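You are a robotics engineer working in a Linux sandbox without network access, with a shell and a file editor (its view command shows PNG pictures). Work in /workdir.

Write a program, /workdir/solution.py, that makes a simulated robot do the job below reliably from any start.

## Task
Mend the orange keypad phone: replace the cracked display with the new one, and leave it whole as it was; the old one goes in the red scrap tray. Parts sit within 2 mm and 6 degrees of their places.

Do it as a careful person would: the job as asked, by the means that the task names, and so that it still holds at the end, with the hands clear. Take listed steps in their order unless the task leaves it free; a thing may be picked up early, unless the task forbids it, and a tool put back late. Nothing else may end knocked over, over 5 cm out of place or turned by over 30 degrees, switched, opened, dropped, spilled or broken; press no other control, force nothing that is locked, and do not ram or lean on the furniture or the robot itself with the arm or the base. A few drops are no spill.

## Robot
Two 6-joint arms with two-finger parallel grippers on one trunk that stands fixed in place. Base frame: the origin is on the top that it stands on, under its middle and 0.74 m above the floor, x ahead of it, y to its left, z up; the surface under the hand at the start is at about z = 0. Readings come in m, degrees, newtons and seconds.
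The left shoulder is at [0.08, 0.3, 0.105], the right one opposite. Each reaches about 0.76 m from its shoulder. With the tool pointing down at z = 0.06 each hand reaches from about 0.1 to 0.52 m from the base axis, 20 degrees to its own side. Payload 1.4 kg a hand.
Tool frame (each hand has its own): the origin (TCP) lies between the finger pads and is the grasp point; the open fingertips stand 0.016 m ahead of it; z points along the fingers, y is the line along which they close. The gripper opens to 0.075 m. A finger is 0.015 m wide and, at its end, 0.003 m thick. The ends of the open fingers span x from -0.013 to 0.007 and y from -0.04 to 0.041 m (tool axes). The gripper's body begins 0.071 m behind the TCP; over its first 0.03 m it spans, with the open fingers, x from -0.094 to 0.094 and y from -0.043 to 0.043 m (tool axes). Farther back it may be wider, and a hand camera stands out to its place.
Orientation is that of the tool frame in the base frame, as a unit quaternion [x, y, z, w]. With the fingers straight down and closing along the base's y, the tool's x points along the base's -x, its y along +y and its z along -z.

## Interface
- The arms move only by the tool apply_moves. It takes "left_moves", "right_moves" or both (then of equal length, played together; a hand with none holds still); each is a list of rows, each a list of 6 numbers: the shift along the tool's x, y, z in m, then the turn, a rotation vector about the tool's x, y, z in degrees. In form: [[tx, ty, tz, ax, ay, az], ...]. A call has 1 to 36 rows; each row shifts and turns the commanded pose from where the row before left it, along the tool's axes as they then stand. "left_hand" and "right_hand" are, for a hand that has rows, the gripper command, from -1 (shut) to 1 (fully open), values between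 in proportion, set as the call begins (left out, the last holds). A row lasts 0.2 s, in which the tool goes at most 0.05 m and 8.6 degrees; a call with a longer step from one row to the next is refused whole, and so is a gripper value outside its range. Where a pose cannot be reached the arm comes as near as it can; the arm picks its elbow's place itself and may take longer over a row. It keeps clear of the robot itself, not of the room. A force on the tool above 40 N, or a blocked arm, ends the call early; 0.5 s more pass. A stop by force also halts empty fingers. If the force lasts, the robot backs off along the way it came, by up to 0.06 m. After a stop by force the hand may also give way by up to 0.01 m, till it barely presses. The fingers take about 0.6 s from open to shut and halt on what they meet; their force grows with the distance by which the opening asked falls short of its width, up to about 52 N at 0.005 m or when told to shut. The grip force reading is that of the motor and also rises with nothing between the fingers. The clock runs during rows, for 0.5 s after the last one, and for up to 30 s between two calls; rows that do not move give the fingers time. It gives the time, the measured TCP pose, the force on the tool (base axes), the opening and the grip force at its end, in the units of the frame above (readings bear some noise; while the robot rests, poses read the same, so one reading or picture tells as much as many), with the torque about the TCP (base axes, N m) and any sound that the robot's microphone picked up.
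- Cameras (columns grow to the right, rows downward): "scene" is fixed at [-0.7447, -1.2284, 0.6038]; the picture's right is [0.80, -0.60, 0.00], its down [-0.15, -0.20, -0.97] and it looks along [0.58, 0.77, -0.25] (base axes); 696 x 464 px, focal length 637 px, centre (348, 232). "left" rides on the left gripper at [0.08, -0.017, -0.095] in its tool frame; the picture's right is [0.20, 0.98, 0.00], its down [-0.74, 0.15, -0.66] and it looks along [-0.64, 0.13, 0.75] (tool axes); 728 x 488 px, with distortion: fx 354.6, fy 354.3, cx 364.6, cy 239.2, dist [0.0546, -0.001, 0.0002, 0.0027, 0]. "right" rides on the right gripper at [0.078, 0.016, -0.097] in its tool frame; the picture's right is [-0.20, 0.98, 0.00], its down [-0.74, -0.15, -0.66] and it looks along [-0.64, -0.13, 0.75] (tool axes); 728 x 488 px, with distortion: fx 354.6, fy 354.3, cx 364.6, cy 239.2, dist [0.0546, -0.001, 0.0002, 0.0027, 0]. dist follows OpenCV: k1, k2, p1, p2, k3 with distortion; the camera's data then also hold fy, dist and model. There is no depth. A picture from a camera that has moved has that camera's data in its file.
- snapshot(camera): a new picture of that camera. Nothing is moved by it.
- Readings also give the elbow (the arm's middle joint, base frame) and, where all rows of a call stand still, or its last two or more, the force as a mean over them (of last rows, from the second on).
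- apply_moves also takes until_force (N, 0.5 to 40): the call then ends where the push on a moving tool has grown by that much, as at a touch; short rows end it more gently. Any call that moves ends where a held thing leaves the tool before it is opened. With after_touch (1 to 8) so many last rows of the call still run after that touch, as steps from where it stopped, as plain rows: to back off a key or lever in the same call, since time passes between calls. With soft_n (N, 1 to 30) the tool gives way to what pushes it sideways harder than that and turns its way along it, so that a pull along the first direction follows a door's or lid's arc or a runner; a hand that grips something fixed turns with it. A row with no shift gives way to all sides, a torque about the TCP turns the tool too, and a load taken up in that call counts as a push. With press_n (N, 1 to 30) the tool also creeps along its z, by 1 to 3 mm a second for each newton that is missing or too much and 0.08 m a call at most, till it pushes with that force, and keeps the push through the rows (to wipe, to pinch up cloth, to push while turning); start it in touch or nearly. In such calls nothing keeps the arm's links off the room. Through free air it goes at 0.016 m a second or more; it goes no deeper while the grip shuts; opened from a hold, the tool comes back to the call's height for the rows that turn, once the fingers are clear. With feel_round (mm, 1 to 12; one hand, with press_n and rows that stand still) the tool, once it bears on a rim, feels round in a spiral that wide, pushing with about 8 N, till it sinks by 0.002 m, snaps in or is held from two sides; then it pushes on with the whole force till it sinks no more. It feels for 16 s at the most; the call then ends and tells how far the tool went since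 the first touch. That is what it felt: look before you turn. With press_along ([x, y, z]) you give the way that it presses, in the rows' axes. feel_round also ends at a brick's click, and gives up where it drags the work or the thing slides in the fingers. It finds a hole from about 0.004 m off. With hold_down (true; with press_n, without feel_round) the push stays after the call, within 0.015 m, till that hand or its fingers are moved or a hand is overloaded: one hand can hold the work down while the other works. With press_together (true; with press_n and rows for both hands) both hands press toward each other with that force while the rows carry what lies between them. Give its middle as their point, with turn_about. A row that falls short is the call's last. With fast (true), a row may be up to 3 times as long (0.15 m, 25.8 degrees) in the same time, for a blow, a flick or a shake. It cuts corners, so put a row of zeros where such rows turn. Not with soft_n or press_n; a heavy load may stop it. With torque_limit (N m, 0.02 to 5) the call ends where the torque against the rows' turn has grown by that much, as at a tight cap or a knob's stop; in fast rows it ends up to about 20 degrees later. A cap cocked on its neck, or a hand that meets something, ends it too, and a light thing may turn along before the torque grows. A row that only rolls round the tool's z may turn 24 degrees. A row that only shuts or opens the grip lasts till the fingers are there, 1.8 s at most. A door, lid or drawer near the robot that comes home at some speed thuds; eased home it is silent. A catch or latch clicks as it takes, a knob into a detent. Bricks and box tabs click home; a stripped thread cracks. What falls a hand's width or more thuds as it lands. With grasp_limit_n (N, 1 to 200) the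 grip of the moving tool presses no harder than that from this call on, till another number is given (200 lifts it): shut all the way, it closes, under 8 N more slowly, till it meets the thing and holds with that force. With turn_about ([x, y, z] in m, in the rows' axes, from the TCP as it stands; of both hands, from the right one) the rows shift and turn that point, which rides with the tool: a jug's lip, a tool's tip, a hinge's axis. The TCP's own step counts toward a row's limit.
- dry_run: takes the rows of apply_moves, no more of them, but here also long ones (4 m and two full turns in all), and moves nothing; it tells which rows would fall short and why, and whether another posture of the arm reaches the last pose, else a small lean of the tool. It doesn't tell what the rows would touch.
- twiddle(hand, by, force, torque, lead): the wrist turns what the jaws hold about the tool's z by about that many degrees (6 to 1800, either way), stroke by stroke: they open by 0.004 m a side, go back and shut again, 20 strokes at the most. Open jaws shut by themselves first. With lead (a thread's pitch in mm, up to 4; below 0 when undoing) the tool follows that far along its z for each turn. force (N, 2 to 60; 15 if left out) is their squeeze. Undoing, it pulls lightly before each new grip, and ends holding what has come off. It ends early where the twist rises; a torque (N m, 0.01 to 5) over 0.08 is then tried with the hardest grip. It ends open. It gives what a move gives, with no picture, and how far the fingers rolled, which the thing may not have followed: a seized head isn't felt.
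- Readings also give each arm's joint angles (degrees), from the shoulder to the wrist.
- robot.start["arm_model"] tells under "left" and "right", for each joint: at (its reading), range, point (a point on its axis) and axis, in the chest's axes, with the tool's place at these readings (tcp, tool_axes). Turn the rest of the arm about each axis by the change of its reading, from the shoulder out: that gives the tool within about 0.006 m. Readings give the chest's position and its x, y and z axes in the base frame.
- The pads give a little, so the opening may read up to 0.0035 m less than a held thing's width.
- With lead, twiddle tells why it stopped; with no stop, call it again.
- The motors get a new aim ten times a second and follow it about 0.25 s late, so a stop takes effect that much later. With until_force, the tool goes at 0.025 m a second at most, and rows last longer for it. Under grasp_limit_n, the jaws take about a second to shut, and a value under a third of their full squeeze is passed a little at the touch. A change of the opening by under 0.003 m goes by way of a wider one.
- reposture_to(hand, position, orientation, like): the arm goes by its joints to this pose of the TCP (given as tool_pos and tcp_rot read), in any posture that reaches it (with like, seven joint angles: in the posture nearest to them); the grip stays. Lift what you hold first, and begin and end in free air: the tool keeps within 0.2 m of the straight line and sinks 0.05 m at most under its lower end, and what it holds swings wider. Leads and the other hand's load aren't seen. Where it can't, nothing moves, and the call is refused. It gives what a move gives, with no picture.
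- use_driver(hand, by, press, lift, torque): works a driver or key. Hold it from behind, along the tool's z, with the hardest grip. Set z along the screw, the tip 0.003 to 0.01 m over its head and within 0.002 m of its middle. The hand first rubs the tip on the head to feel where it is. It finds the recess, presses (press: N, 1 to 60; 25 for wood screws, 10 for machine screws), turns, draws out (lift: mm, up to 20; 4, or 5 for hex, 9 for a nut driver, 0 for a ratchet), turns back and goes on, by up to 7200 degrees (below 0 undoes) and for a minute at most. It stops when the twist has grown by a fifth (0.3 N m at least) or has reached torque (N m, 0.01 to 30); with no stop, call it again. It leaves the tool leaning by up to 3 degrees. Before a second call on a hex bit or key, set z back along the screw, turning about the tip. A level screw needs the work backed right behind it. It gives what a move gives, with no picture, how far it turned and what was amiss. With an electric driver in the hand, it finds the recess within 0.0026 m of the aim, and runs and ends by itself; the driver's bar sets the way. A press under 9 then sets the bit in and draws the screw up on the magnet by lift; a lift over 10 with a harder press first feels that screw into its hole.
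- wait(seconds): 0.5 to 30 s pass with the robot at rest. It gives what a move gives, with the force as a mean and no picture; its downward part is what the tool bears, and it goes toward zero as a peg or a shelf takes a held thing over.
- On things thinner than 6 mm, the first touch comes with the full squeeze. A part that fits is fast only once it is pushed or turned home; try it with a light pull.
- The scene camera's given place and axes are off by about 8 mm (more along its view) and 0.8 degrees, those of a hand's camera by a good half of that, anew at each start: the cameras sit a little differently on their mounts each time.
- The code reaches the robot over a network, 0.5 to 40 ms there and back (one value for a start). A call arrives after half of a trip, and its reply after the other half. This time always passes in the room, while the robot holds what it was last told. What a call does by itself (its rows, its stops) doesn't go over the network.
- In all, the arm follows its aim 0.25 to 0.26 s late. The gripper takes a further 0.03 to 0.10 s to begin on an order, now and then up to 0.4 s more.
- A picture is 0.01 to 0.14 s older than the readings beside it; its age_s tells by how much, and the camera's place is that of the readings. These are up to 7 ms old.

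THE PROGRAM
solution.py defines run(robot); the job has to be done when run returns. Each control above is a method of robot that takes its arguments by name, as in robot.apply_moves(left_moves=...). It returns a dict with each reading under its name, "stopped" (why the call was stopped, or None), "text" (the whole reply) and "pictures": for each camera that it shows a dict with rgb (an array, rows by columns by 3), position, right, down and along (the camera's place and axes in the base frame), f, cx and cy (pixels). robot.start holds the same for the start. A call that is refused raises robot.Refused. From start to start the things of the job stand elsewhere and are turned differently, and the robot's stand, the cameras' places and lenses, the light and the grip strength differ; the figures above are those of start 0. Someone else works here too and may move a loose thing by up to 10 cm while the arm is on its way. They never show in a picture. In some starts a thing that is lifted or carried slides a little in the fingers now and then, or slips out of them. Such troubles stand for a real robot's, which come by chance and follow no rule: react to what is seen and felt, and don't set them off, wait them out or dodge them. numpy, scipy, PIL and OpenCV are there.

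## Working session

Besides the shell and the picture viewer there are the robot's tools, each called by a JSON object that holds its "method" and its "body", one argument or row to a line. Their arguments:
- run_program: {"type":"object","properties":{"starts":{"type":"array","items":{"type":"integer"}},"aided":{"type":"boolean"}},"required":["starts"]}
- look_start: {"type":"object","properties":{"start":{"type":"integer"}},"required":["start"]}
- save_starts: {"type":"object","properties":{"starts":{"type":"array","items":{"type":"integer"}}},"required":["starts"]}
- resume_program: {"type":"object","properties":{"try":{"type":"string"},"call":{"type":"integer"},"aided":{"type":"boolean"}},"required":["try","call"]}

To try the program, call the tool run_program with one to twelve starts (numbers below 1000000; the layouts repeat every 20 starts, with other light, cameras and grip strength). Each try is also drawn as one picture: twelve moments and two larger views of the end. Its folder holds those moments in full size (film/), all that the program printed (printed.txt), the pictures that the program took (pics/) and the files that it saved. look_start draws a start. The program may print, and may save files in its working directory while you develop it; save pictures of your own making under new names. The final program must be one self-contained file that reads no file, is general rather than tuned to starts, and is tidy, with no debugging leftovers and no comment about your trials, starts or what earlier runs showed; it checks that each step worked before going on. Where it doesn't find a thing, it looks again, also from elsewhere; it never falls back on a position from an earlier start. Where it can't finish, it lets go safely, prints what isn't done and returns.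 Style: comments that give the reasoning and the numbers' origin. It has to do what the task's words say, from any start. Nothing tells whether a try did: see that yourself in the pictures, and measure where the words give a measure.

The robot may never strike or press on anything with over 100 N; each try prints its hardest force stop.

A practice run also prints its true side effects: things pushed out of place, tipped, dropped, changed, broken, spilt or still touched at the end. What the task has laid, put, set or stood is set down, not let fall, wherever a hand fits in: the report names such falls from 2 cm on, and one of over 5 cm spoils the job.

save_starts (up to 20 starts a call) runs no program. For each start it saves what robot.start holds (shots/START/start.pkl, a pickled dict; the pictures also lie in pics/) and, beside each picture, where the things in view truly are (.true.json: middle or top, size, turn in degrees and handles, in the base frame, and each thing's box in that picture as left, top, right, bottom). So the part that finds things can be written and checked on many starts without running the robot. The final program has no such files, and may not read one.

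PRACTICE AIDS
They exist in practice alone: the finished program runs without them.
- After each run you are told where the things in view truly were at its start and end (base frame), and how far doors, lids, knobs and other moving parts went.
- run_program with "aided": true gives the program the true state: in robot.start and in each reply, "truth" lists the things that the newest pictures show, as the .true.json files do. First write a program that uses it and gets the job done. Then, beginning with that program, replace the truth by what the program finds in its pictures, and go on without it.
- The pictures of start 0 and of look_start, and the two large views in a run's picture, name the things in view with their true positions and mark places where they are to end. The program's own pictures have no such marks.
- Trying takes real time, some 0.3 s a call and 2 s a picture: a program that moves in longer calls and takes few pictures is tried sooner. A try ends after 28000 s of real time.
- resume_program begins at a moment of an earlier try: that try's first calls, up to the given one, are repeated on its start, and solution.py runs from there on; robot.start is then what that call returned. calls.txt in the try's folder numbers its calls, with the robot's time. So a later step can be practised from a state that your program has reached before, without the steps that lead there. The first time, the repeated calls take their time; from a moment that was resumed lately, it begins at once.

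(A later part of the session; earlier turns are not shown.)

```bash
cd /workdir; wc -l dev/*.py; ls runs | tail -15
```

```text
    43 dev/ba_fing.py
    38 dev/ba_in.py
    42 dev/ba_phone.py
    27 dev/ba_ret.py
    17 dev/ba_tray.py
   245 dev/core.py
    65 dev/dbg.py
    17 dev/drop.py
     9 dev/e1.py
    19 dev/e2.py
    18 dev/e_ins.py
     2 dev/ed.py
    17 dev/findf.py
   237 dev/hand.py
   434 dev/job.py
   945 dev/keep.py
    27 dev/kin.py
    43 dev/lib0.py
     9 dev/mc.py
    13 dev/mont.py
    29 dev/off.py
    14 dev/pert.py
    17 dev/st.py
    18 dev/t_find.py
    23 dev/t_gam.py
    25 dev/t_ref.py
    20 dev/t_tray.py
    91 dev/things.py
   111 dev/vt.py
   111 dev/x.py
  2726 total
030_start716
030_start817
030_start919
031_start1012
031_start1300
031_start1401
031_start1502
031_start1603
031_start1705
031_start1808
031_start1911
031_start2014
031_start2112
031_start2216
031_start2318
```

```bash
cd /workdir/dev; cat core.py things.py
```

```text
import cv2
import numpy as np
from scipy.spatial.transform import Rotation

# ------------------------------------------------------------------ geometry
# Lengths are in mm and angles in degrees; a pose is a 4 x 4 matrix.

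inv = np.linalg.inv
norm = np.linalg.norm


def pose(x=0.0, y=0.0, z=0.0, rx=0.0, ry=0.0, rz=0.0):
    """The pose of a shift and a rotation vector."""
    m = np.eye(4)
    m[:3, :3] = Rotation.from_rotvec([rx, ry, rz], degrees=True).as_matrix()
    m[:3, 3] = x, y, z
    return m


def six(m):
    """The shift and the rotation vector of a pose."""
    return np.r_[m[:3, 3], Rotation.from_matrix(m[:3, :3]).as_rotvec(degrees=True)]


def carry_points(m, points):
    return np.asarray(points, float) @ m[:3, :3].T + m[:3, 3]


def yaw_of(m):
    return np.degrees(np.arctan2(m[1, 0], m[0, 0]))


def tilt_of(m):
    return np.degrees(np.arccos(np.clip(m[2, 2], -1, 1)))


# ------------------------------------------------------------------ outlines
# An outline is a table with one row for each point on a thing's edges:
# place (3), direction (3; seen from above the inside lies on its left),
# colour weights (3; on log RGB, the inside scores higher), and the height of the
# edge that shows instead where the wall faces the camera (nan: none shows).

BRIGHT = np.array([1, 1, 1]) / 3
DARK = -BRIGHT
ORANGE = np.array([1.0, 0, -1])
RED = np.array([1.0, -1, 0])
GREEN = np.array([-0.5, 1, -0.5])
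BLUE = np.array([0.0, -1, 1])
ANY = np.zeros(3)       # any change counts: for grey things, which may be lighter or darker than the ground


def line(a, b, colour, low=None, step=1.5):
    a, b = np.array(a, float), np.array(b, float)
    n = max(1, int(round(norm(b - a) / step)))
    points = a + np.outer((np.arange(n) + 0.5) / n, b - a)
    foot = points[:, 2] if low is None else np.full(n, low)
    return np.c_[points, np.tile(np.r_[(b - a) / norm(b - a), colour], (n, 1)), foot]


def arc(x, y, z, radius, start, end, colour, low=None, step=1.5):
    n = max(2, int(round(np.radians(end - start) * radius / step)))
    t = np.radians(start + (end - start) * (np.arange(n) + 0.5) / n)
    return np.c_[x + radius * np.cos(t), y + radius * np.sin(t), np.full(n, z), -np.sin(t), np.cos(t),
                 np.zeros(n), np.tile(colour, (n, 1)), np.full(n, z if low is None else low)]


def box(x0, x1, half, z, colour, radius=1.0, low=None, sides='FLNR', step=1.5):
    """The Far, Left, Near and Right edges of a rectangle; small corners are left out."""
    r = radius
    ends = {'F': ((x1, r - half), (x1, half - r)), 'L': ((x1 - r, half), (x0 + r, half)),
            'N': ((x0, half - r), (x0, r - half)), 'R': ((x0 + r, -half), (x1 - r, -half))}
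    rows = [line((*ends[s][0], z), (*ends[s][1], z), colour, low, step) for s in sides]
    if r > 3:
        middles = (x1 - r, half - r), (x0 + r, half - r), (x0 + r, r - half), (x1 - r, r - half)
        rows += [arc(*m, z, r, 90 * i, 90 * i + 90, colour, low, step) for i, m in enumerate(middles)]
    return np.vstack(rows)


def hole(outline):
    """The same edges as the rim of an opening: their walls face inward."""
    return outline * np.r_[1, 1, 1, -1, -1, -1, 1, 1, 1, 1]


# ------------------------------------------------------------------ pictures

class Picture:
    """A picture with its lens. Poses given to it are in the camera's frame."""

    def __init__(self, data):
        self.rgb = np.ascontiguousarray(data['rgb']).astype(np.float32)
        self.focal = np.array([data['f'], data.get('fy', data['f'])])
        self.centre = np.array([data['cx'], data['cy']])
        self.dist = np.array(data.get('dist', np.zeros(5)), float)
        self.hidden = np.zeros(self.rgb.shape[:2], np.uint8)
        self.maps = {}

    def project(self, points):
        depth = np.maximum(points[..., 2], 1.0)
        x, y = points[..., 0] / depth, points[..., 1] / depth
        k1, k2, p1, p2, k3 = self.dist
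        r = np.minimum(x * x + y * y, 4.0)      # the lens formula holds only within the view
        gain = 1 + r * (k1 + r * (k2 + r * k3))
        return np.stack([x * gain + 2 * p1 * x * y + p2 * (r + 2 * x * x),
                         y * gain + 2 * p2 * x * y + p1 * (r + 2 * y * y)], -1) * self.focal + self.centre

    def sample(self, image, uv, outside=0):
        uv = uv.astype(np.float32)
        return cv2.remap(image, uv[..., 0], uv[..., 1], cv2.INTER_LINEAR,
                         borderMode=cv2.BORDER_CONSTANT, borderValue=(outside,) * 3)

    def shadow(self, at, solids, margin=2):
        """The pixels that convex solids (lists of corners) cover, and a margin all round."""
        mask = np.zeros_like(self.hidden)
        for corners in solids:
            hull = cv2.convexHull(self.project(carry_points(at, corners)).round().astype(np.int32))
            cv2.fillConvexPoly(mask, hull, 255)
            cv2.polylines(mask, [hull], True, 255, 2 * margin + 1)
        return mask

    def hide(self, at, solids):
        self.hidden |= self.shadow(at, solids)
        self.maps.clear()

    def colours(self, at, points):
        """The log colours at those of some points that are in view."""
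        uv = self.project(carry_points(at, points))[None]
        return np.log(self.sample(self.rgb, uv)[self.sample(self.hidden, uv, 255) == 0] + 15)

    def edges_in_view(self, outline, at, hidden=None):
        """An outline's points (with a mask, the visible ones), with their pixels, outward normals and colours."""
        points, along = outline[:, :3].copy(), outline[:, 3:6]
        eye = inv(at)[:3, 3] - points
        facing = eye[:, 0] * along[:, 1] - eye[:, 1] * along[:, 0] > 0
        points[facing, 2] = outline[facing, 9]
        keep = np.isfinite(points[:, 2])
        points, along, colour = points[keep], along[keep], outline[keep, 6:9]
        uv = self.project(carry_points(at, points))
        way = self.project(carry_points(at, points + 0.1 * along)) - uv
        way /= norm(way, axis=1, keepdims=True) + 1e-9
        normal = np.c_[-way[:, 1], way[:, 0]]
        if hidden is None:
            return points, uv, normal, colour
        keep = self.sample(hidden, uv[None] + np.array([-2.5, 0, 2.5])[:, None, None] * normal, 255).max(0) == 0
        return points[keep], uv[keep], normal[keep], colour[keep]

    def find_edges(self, uv, normal, colour, reach, hidden):
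        """For each point the offset (px, along its normal) and the contrast of the best edge."""
        steps = np.arange(-reach - 3, reach + 3.1, 0.5)
        line_uv = uv[:, None] + steps[:, None] * normal[:, None]
        side = (normal[:, ::-1] * [1, -1])[:, None]
        rgb = sum(self.sample(self.rgb, line_uv + k * side) for k in (-1, 0, 1)) / 3
        # Ratios of colours don't change with light or colour cast; 15 levels damp the grain in the dark.
        logs = np.log(rgb + 15)
        change = logs[:, 4:-8] - logs[:, 8:-4]
        fall = np.where(colour.any(1)[:, None], np.einsum('nsc,nc->ns', change, colour), np.abs(change).max(2))
        fall[(self.sample(hidden, line_uv, 255) > 0)[:, 6:-6]] = 0
        padded = np.pad(fall, ((0, 0), (1, 1)), mode='edge')
        peak = (fall >= padded[:, :-2]) & (fall >= padded[:, 2:])
        nearness = 1 - 0.6 * np.abs(steps[6:-6]) / reach
        best = np.argmax(peak * np.tanh(fall / 0.3) * nearness, axis=1)
        rows = np.arange(len(uv))
        # The log pulls a peak toward the dark side, so the edge is placed where the plain colours cross halfway.
        near = rgb[rows[:, None], best[:, None] + 6 + np.arange(-3, 4)]
        jump = near[:, 0] - near[:, -1]
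        share = np.einsum('nsc,nc->ns', near - near[:, -1:], jump) / ((jump ** 2).sum(1)[:, None] + 1e-6)
        return steps[best + 6] + 0.5 * (share.clip(0, 1).sum(1) - 3.5), fall[rows, best]

    def votes(self, colour, slack):
        """For 16 directions, a map of how well an edge of that colour within slack px faces that way."""
        key = (*colour, slack)
        if key not in self.maps:
            logs = np.log(cv2.GaussianBlur(self.rgb, (0, 0), 0.8) + 15)
            slopes = np.stack([cv2.Sobel(logs, -1, *order) / 8 for order in ((1, 0), (0, 1))])
            if colour.any():
                gx, gy = slopes @ colour.astype(np.float32)
            else:
                gx, gy = np.take_along_axis(slopes, np.square(slopes).sum(0).argmax(2)[None, ..., None], 3)[..., 0]
            # A slope of 0.035 a pixel, about three times the grain's, counts half.
            power = (gx * gx + gy * gy) * (self.hidden == 0)
            strength, facing = power / (power + 0.035 ** 2), sector(-gx, -gy)
            disc = cv2.getStructuringElement(cv2.MORPH_ELLIPSE, (2 * slack + 1,) * 2)
            maps = np.stack([cv2.dilate(strength * (facing == k), disc) for k in range(16)])
            if not colour.any():
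                maps = np.maximum(maps, np.roll(maps, 8, 0))
            maps = np.maximum(maps, 0.8 * np.maximum(np.roll(maps, 1, 0), np.roll(maps, -1, 0)))
            # Clutter has edges in all directions: less the mean, it scores nothing.
            self.maps[key] = np.pad((100 * (maps - maps.mean(0))).astype(np.int8), ((0, 0), (1, 1), (1, 1)))
        return self.maps[key]

    def search(self, outline, guesses, shifts, slack):
        """Tries every guess with every shift along its own axes; gives the best pose of each guess, best first."""
        colours = np.unique(outline[:, 6:9], axis=0)
        maps = np.stack([self.votes(colour, slack) for colour in colours])
        rows, columns = maps.shape[2:]
        found = []
        for guess in guesses:
            points, uv, normal, colour = self.edges_in_view(outline, guess)
            slopes = np.stack([self.project(carry_points(guess, points + axis)) - uv for axis in np.eye(3)])
            u = np.clip(uv[:, 0] + 1.5 + shifts @ slopes[..., 0], 0, columns - 1).astype(int)
            v = np.clip(uv[:, 1] + 1.5 + shifts @ slopes[..., 1], 0, rows - 1).astype(int)
            layer = 16 * norm(colour[:, None] - colours, axis=2).argmin(1) + sector(*normal.T)
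            scores = maps.take((layer * rows + v) * columns + u).mean(1)
            found.append((scores.max(), guess @ pose(*shifts[scores.argmax()])))
        return [at for _, at in sorted(found, key=lambda item: -item[0])]

    def fit(self, outline, guess, spread, reaches=(8, 5, 3, 2), hidden=None):
        """Moves a pose till the outline lies on the picture's edges, sought within ever shorter reaches (px).

        spread says how far the guess may be off, along and about the thing's own axes. Returns the pose,
        the share of the visible points that lie within half the last reach of an edge, and their number."""
        hidden = self.hidden if hidden is None else self.hidden | hidden
        at, stiffness = guess, np.diag(1 / np.square(np.array(spread, float)))
        for reach in reaches:
            points, uv, normal, colour = self.edges_in_view(outline, at, hidden)
            if len(points) < 12:
                return at, 0.0, 0
            offset, contrast = self.find_edges(uv, normal, colour, reach, hidden)
            goal = uv + offset[:, None] * normal
            # Neighbouring points err alike, so each counts as if good to only 1 px.
            trust = np.clip((contrast - 0.03) / 0.1, 0, 1)
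            for width in (0.6 * reach, 0.4 * reach, 0.3 * reach):
                here = self.project(carry_points(at, points))
                miss = ((goal - here) * normal).sum(1)
                slopes = np.stack([((self.project(carry_points(at @ nudge, points)) - here) * normal).sum(1)
                                   for nudge in NUDGES], 1) / 0.01
                weight = trust / (1 + (miss / width) ** 2) ** 2
                step = np.linalg.solve(slopes.T @ (slopes * weight[:, None]) + stiffness,
                                       slopes.T @ (weight * miss) - stiffness @ six(inv(guess) @ at))
                at = at @ pose(*step)
        hits = (trust > 0.3) & (np.abs(miss - slopes @ step) < reaches[-1] / 2)
        return at, hits.mean(), int(hits.sum())


NUDGES = [pose(*row) for row in 0.01 * np.eye(6)]


def sector(x, y):
    """Which of 16 directions a vector is nearest to."""
    return np.round(np.arctan2(y, x) * 8 / np.pi).astype(int) % 16


def lattice(x, y, z, step):
    """All shifts within +-x, +-y and +-z, a step apart."""
    axes = [step * np.arange(-int(r / step), int(r / step) + 1) for r in (x, y, z)]
    return np.stack(np.meshgrid(*axes), -1).reshape(-1, 3)


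# ------------------------------------------------------------------ the things
# The sizes are the things' own, measured in calibrated pictures to about 0.2 mm. Each thing's origin is
# the middle of its foot; x runs along the phone from the keypad to the display.

def shifted(outline, x=0.0, y=0.0, z=0.0):
    return outline + np.r_[x, y, z, np.zeros(6), z]


def block(x0, x1, y0, y1, z0, z1):
    return [(x, y, z) for x in (x0, x1) for y in (y0, y1) for z in (z0, z1)]


class Thing:
    """What a thing looks like, its size, and the heights at which its foot may lie."""

    def __init__(self, name, size, outline, level=0.0):
        self.name, self.outline, self.level = name, np.vstack(outline), level
        self.length, self.width, self.height = size
        self.solids = [block(-self.length / 2, self.length / 2, -self.width / 2, self.width / 2, 0, self.height)]


class Part(Thing):
    """A part of the phone. It lies loose between guides or snaps on; its seat is given in the phone's frame."""

    def __init__(self, name, size, outline, seat, snaps):
        super().__init__(name, size, outline, level=7.0)
        self.seat, self.snaps = pose(seat[0], 0, seat[1]), snaps


KEYS = np.vstack([shifted(box(-3.39, 3.39, 4.86, 6.29, BRIGHT, 1.2, np.nan), 7.914 * i, 10.867 * j)
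                  for i in range(-2, 3) for j in (-1, 0, 1)])
SHELL = [box(-56, 56, 24.97, 9.65, ORANGE, 11.46, 0, step=2), box(5.69, 47.06, 18.7, 10.3, -ORANGE, 2.5)]
SCREEN = [box(-21, 21, 16.98, 3.9, BRIGHT, 1.5, 0), box(-14.64, 19.62, 15.38, 3.62, DARK),
          box(-20.49, -16.39, 8.85, 3.9, ORANGE, 0.6, step=0.7)]

COVER = Part('front cover', (112, 50, 10.3), SHELL + [hole(box(-44.6, -3.5, 16.5, 10.3, ORANGE, 2, 8.8, step=2))],
             seat=(0, 30.7), snaps=True)
COVER.solids = [block(-56, -44, -25, 25, 0, 10.3), block(-4, 56, -25, 25, 0, 10.3),
                block(-56, 56, 16.5, 25, 0, 10.3), block(-56, 56, -25, -16.5, 0, 10.3)]
MAT = Part('key mat', (44, 36, 6.5), [box(-22, 22, 18.05, 3.17, ANY, 3, 0), KEYS], seat=(-24.05, 34.96), snaps=False)
RETAINER = Part('retainer', (46.6, 40.2, 5.1),
                # Its steel walls mirror the ground, so their lower edges don't show.
                [box(-23.3, 23.21, 20.03, 5.07, ANY, 2, np.nan), hole(box(-14.95, 20.06, 15.56, 5.07, ANY, 1, 3.57)),
                 box(-30.47, -25, 10.13, 0.2, ANY, 1, sides='LNR', step=1)], seat=(24.28, 34.43), snaps=True)
RETAINER.solids.append(block(-31, -23, -10.3, 10.3, 0, 1))
OLD = Part('cracked display', (42, 34, 3.9), SCREEN, seat=(24.05, 34.49), snaps=False)
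NEW = Part('new display', (42, 34, 3.9), SCREEN, seat=(24.05, 34.49), snaps=False)

# The phone's frame is that of its clamp: a blue plate with four screws, which bears the green body.
PLATE = np.vstack([box(-84.6, 84.6, 39.67, 7.6, BLUE, 5, 0.85, step=2.5)] +
                  [arc(78.86 * i, 33.97 * j, 9.14, 3, 0, 360, BRIGHT, step=1.8) for i in (-1, 1) for j in (-1, 1)])
RIM = box(-53.5, 53.5, 22.47, 34, GREEN, 8.9, step=2)
DOMES = np.vstack([arc(9 * i - 40.5, 11 * j, 34.63, 2.68, 0, 360, DARK, step=2) for i in range(4) for j in (-1, 0, 1)])
SEATED_KEYS = shifted(KEYS, x=-24.05, z=34.96)
PHONE = Thing('orange phone', (112, 50, 41), [shifted(np.vstack(SHELL), z=30.7), PLATE])

TRAY = Thing('scrap tray', (91, 110, 18.3), [box(-45.7, 45.7, 55, 18.3, RED, 12, 3, step=2.5)])
TRAY.outline[np.abs(TRAY.outline[:, 1]) < 27, 9] = np.nan      # a white label hides the foot of a long wall
BOARD = Thing('parts board', (150, 160, 14),
              [box(-74.7, 74.7, 79.5, 6, ORANGE, 8, 0.2, step=4)] +
              [shifted(box(-15.9, 15.9, 12.95, 13.7, -GREEN, 1.5, 6), x, -42) for x in (-36, 36)])


# Where each part waits on the board: clear of the others by the fingers' room. The mat lies on a pad;
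# the other two lie flat, since a pad would pass through their windows.
PARKING = {COVER: pose(-18, 55, 6), MAT: pose(36, -46, 13.7), RETAINER: pose(48, 6, 6), NEW: pose(-36, -42, 13.7)}


def cracked(picture, at):
    """Cracks are thin bright lines over more than a twentieth of the glass; glare and reflections are broad."""
    uv = picture.project(carry_points(at, np.stack(np.meshgrid(np.arange(-12, 17, 0.5), np.arange(-13, 13, 0.5), 3.62), -1)[:, :, 0]))
    grey = np.log(picture.sample(picture.rgb, uv).mean(2) + 15)
    lines = cv2.morphologyEx(cv2.blur(grey, (2, 2)), cv2.MORPH_TOPHAT, np.ones((7, 7), np.uint8))
    return (lines > 0.15)[picture.sample(picture.hidden, uv, 255) == 0].mean() > 0.05


def looks_right(thing, picture, at):
    """Tells things of a like outline apart by what lies within it."""
    if thing in (OLD, NEW):
        return cracked(picture, at) == (thing is OLD)
    if thing is TRAY:
        floor = picture.colours(at, lattice(30, 40, 0, 5) + [0, 0, 4])
        return len(floor) > 20 and np.median(floor @ RED) > 0.35
    if thing is RETAINER:
        # The cover's window and the display's seat have the same size, but orange or green round them.
        frame = picture.colours(at, [(x, y, 4.7) for x in range(-22, 23, 2) for y in (-19, 19)] +
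                                [(-22, y, 4.7) for y in range(-18, 19, 2)])
        return len(frame) > 15 and np.percentile(frame @ ORANGE, 80) < 0.45 and np.median(frame @ GREEN) < 0.2
    return True
```

```bash
cd /workdir/dev; cat hand.py
```

```text
# ------------------------------------------------------------------ the arm
# The grip frame has its origin between the fingers' ends, y along their closing and z up
# along them, so it lies like the base frame when the hand points down.

TOOL_TO_GRIP = pose(1.2, 0, 15.6, 0, 180, 0)
WIDEST = 75.0
ROOM = 9.0      # the fingers open this much wider than a part: enough for the arm's error, and clear of its neighbours


class Arm:
    """The left arm's kinematics, from the model that the robot gives."""
    JOINTS = [0, 1, 3, 4, 5, 6]     # the third of the seven readings is a dummy

    def __init__(self, start):
        model = start['arm_model']['left']
        chest = np.array(start['chest position'])
        self.home = np.array(model['at'])[self.JOINTS]
        self.limits = np.array(model['range'])[self.JOINTS]
        self.points = 1000 * (np.array(model['point'])[self.JOINTS] + chest)
        self.axes = np.array(model['axis'])[self.JOINTS]
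        self.axes /= norm(self.axes, axis=1, keepdims=True)
        tool = pose(*1000 * (model['tcp'] + chest))
        tool[:3, :3] = Rotation.from_matrix(np.transpose(model['tool_axes'])).as_matrix()
        self.grip = tool @ TOOL_TO_GRIP

    def chain(self, angles):
        """The grip's pose, and its slopes (mm and degrees for each degree of a joint)."""
        turns = Rotation.from_rotvec(self.axes * (angles - self.home)[:, None], degrees=True).as_matrix()
        at, axes, points = np.eye(4), [], []
        for axis, point, turn in zip(self.axes, self.points, turns):
            axes.append(at[:3, :3] @ axis)
            points.append(carry_points(at, point))
            at = at @ np.vstack([np.c_[turn, point - turn @ point], [0, 0, 0, 1]])
        at = at @ self.grip
        return at, np.c_[np.radians(np.cross(axes, at[:3, 3] - points)), axes].T

    def solve(self, goal):
        """The joint angles for a pose of the grip, or None."""
        angles = self.home.copy()
        for _ in range(60):
            at, slopes = self.chain(angles)
            miss = offset(at, goal)
            if np.abs(miss).max() < 1e-3:
                return angles
            step = np.linalg.solve(slopes.T @ slopes + 1e-4 * np.eye(6), slopes.T @ miss)
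            angles = angles + step * min(1, 20 / np.abs(step).max())
        return None

    def allows(self, angles, margin):
        return (np.abs(angles - self.limits.mean(1)) < np.ptp(self.limits, axis=1) / 2 - margin).all()


def offset(a, b):
    """The shift and turn, in base axes, that take pose a to pose b."""
    return np.r_[b[:3, 3] - a[:3, 3], six(b @ inv(a))[3:]]


def moved(at, change):
    """A pose shifted and turned on the spot, in base axes."""
    out = pose(0, 0, 0, *change[3:]) @ at
    out[:3, 3] = at[:3, 3] + change[:3]
    return out


# Corners of the left finger's silhouette in the grip frame, y counted from its inner face.
FINGER = np.array([(-6.26, 13.99, 44.6), (-6.11, 7.54, 28.86), (-6.13, 2.6, 1.24),
                   (-5.52, -0.07, 2), (5.51, -0.12, 2), (29.63, 0.67, 28.6)])
FINGER_SOLIDS = [[(-6, 0, 2), (6, 0, 2), (-6, 2.6, 1), (6, 2.6, 2), (-6, 7.5, 29), (30, 0, 29), (-6, 0, 29)],
                 [(-6, 7.5, 29), (30, 0, 29), (-6, 0, 29), (-7, 32, 82), (60, 0, 72), (-7, 0, 82)]]


def finger_outline(opening):
    rows = []
    for side in (-1, 1):
        corners = (FINGER + [0, opening / 2, 0]) * [1, side, 1]
        for a, b in zip(corners, corners[1:]):
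            # The fingers are dark grey on a lighter, greener ground; the short edge at the tip gets closer points.
            cut, step = (0.25, 0.7) if norm(b - a) < 5 else (0.1, 1.5)
            rows.append(line(a + cut * (b - a), b - cut * (b - a), (0.3, -1.3, 0), step=step))
            rows[-1][:, 3:6] *= side
    return np.vstack(rows)


def rows_through(grips):
    """The rows of a call that leads the grip through some poses."""
    tools = [grip @ inv(TOOL_TO_GRIP) for grip in grips]
    return [(six(inv(a) @ b) / [1000, 1000, 1000, 1, 1, 1]).tolist() for a, b in zip(tools, tools[1:])]


class Trouble(Exception):
    """A step went wrong. The hand is made safe, and the step is tried again."""


class Hand:
    """The left hand with its camera. Poses are true ones: the readings, corrected by what the camera saw."""
    STIFFNESS = np.array([80, 80, 80, 10, 10, 10])      # N m/rad: each joint's torque over its lag

    def __init__(self, robot):
        self.robot, self.reply, self.arm = robot, robot.start, Arm(robot.start)
        self.command = self.reading()
        camera = robot.start['pictures']['left']
        lens = pose(*1000 * np.array(camera['position']))
        lens[:3, :3] = Rotation.from_matrix(np.transpose([camera[k] for k in ('right', 'down', 'along')])).as_matrix()
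        self.eye = inv(lens) @ self.arm.grip    # the grip's pose in the camera's frame
        self.calibrated = False
        self.bias = np.zeros(6)                 # how far each joint truly stands from its reading
        self.rest = np.zeros(6)                 # the hand's error that the bias leaves unexplained
        self.trim = np.zeros(3)                 # how far the command leads the hand against friction
        self.load, self.held = None, None       # the part in the fingers, and its pose in the grip frame
        self.heard = ''

    def reading(self):
        tool = pose(*1000 * np.array(self.reply['left_tool_pos']))
        tool[:3, :3] = Rotation.from_quat(self.reply['left_tcp_rot']).as_matrix()
        return tool @ TOOL_TO_GRIP

    def opening(self):
        return 1000 * self.reply['left_opening']

    def at(self):
        return moved(self.arm.chain(self.arm.solve(self.reading()) + self.bias)[0], self.rest)

    def reaches(self, goal):
        """Whether a pose lies 3 degrees inside the joints' ranges, and 10 mm clear of where the arm meets itself."""
        angles = self.arm.solve(goal)
        if angles is None or not self.arm.allows(angles - self.bias, 3):
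            return False
        command = self.arm.chain(angles - self.bias)[0]
        inward = self.arm.points[0] - carry_points(command, inv(self.eye)[:3, 3])
        nearer = moved(command, np.r_[10 * inward / norm(inward), 0, 0, 0])
        reply = self.robot.dry_run(left_moves=rows_through([self.command, command, nearer]))
        return 'fall short' not in reply['text']

    def aim(self, goal, force=(0, 0, 0), point=None):
        """The command that takes the hand to a pose and, if something holds it there, pushes with a force (N).

        The joints are springs, so each is sent on by its share of the torque over its stiffness."""
        angles = self.arm.solve(moved(goal, np.r_[self.trim, 0, 0, 0] - self.rest))
        if angles is None:
            raise Trouble('a pose is out of reach')
        lever = np.zeros(3) if point is None else point - goal[:3, 3]
        torque = self.arm.chain(angles)[1].T @ np.r_[np.degrees(force), np.cross(lever, force)] / 1000
        return self.arm.chain(angles - self.bias + np.degrees(torque / self.STIFFNESS))[0]

    def send(self, commands, step=20.0, pause=1, opening=None):
        """Moves through commands in rows of at most step mm and 6 degrees, then rests for pause rows."""
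        way = [self.command]
        for command in commands:
            start = way[-1]
            change = offset(start, command)
            count = int(max(1, np.ceil(norm(change[:3]) / step), np.ceil(norm(change[3:]) / 6)))
            way += [moved(start, change * (i + 1) / count) for i in range(count)]
        way += way[-1:] * pause
        options = {} if opening is None else {'left_hand': float(np.clip(2 * opening / WIDEST - 1, -1, 1))}
        for first in range(0, len(way) - 1, 36):
            piece = way[first:first + 37]
            try:
                self.reply = self.robot.apply_moves(left_moves=rows_through(piece), **options)
            except self.robot.Refused as refusal:
                raise Trouble(f'a move was refused: {refusal}') from refusal
            self.command = piece[-1]
            self.heard += str(self.reply.get('heard', ''))
            cut_short = self.reply['stopped'] or any('out of reach' in key for key in self.reply)
            if cut_short:
                self.command = self.reading()
            if self.load and self.opening() < self.load.width - 6:
                name, self.load = self.load.name, None
                raise Trouble(f'the {name} slipped out of the fingers')
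            if cut_short:
                raise Trouble(f'a move was cut short: {self.reply["stopped"] or "out of reach"}')

    def go(self, *goals, **options):
        self.send([self.aim(goal) for goal in goals], **options)

    def settle(self, goal, tolerance):
        """The joints stick, then jump by about 1 mm, so the command is nudged till the hand happens to be close.

        It always comes from above: when the shutting fingers shake the joints loose, it must sink, not rise."""
        tolerance = np.broadcast_to(tolerance, 3)
        for _ in range(10):
            miss = offset(self.at(), goal)[:3]
            if (np.abs(miss) <= tolerance).all():
                return
            if norm(offset(self.command, self.aim(goal))[:3]) < 0.3:
                self.trim = np.clip(self.trim + 0.6 * miss, -7, 7)
            if miss[2] > tolerance[2]:
                self.go(moved(goal, [0, 0, 5, 0, 0, 0]))
            self.go(goal, step=8)

    def open(self, opening):
        self.load = None
        self.send([], pause=3, opening=opening)

    def shut(self, part):
        """Grips; the pads give, so a part that is held squarely reads 1.4 mm less than its width."""
        self.send([], pause=6, opening=0)
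        opening = self.opening()
        if abs(opening - (part.width - 1.4)) > 2:
            self.open(part.width + ROOM)    # what was caught askew falls back before the hand moves
            raise Trouble(f'the fingers shut to {opening:.0f} mm, not on the {part.name}')
        self.load = part

    def look(self):
        """A new picture, with the fingers and their load masked. It also shows how the load lies now."""
        picture = Picture(self.robot.snapshot(camera='left')['pictures']['left'])
        opening = self.opening()
        if not self.calibrated:
            # The camera sits some 4 mm and 0.3 degrees from its stated place; the fingers show where.
            outline = finger_outline(opening)
            guess = picture.search(outline, [self.eye], lattice(13, 13, 13, 1.5), 1)[0]
            eye, share, _ = picture.fit(outline, guess, (3, 3, 3, 0.3, 0.3, 0.3), (5, 3, 2))
            if share > 0.75:
                self.eye, self.calibrated = eye, True
        picture.hide(self.eye, [(np.array(solid) + [0, opening / 2, 0]) * [1, side, 1]
                                for solid in FINGER_SOLIDS for side in (-1, 1)])
        if self.load:
            self.held = self.see_load(picture)
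            picture.hide(self.eye @ self.held, self.load.solids)
        return picture

    def see_load(self, picture):
        """The pads fix a part's side-to-side place, roll and yaw; it can only slide and pitch between them."""
        outline, last, spread = self.load.outline, self.eye @ self.held, (2, 0.5, 2, 0.7, 3, 0.7)
        at, share, _ = picture.fit(outline, last, spread, (3, 2, 2))
        if share < 0.8:
            guesses = [last @ pose(ry=pitch) for pitch in range(-30, 31, 5)]
            fits = [picture.fit(outline, guess, spread, (3, 2, 2))
                    for guess in picture.search(outline, guesses, lattice(10, 0, 6, 1), 1)[:4]]
            best = max(fits, key=lambda fit: fit[1])
            # Like edges may lie behind the load, so it counts as having slid only if that fits clearly better.
            if best[1] > share + 0.15:
                at, share, _ = best
        if share < 0.5:
            raise Trouble(f'cannot see how the {self.load.name} lies in the fingers')
        return inv(self.eye) @ at
```

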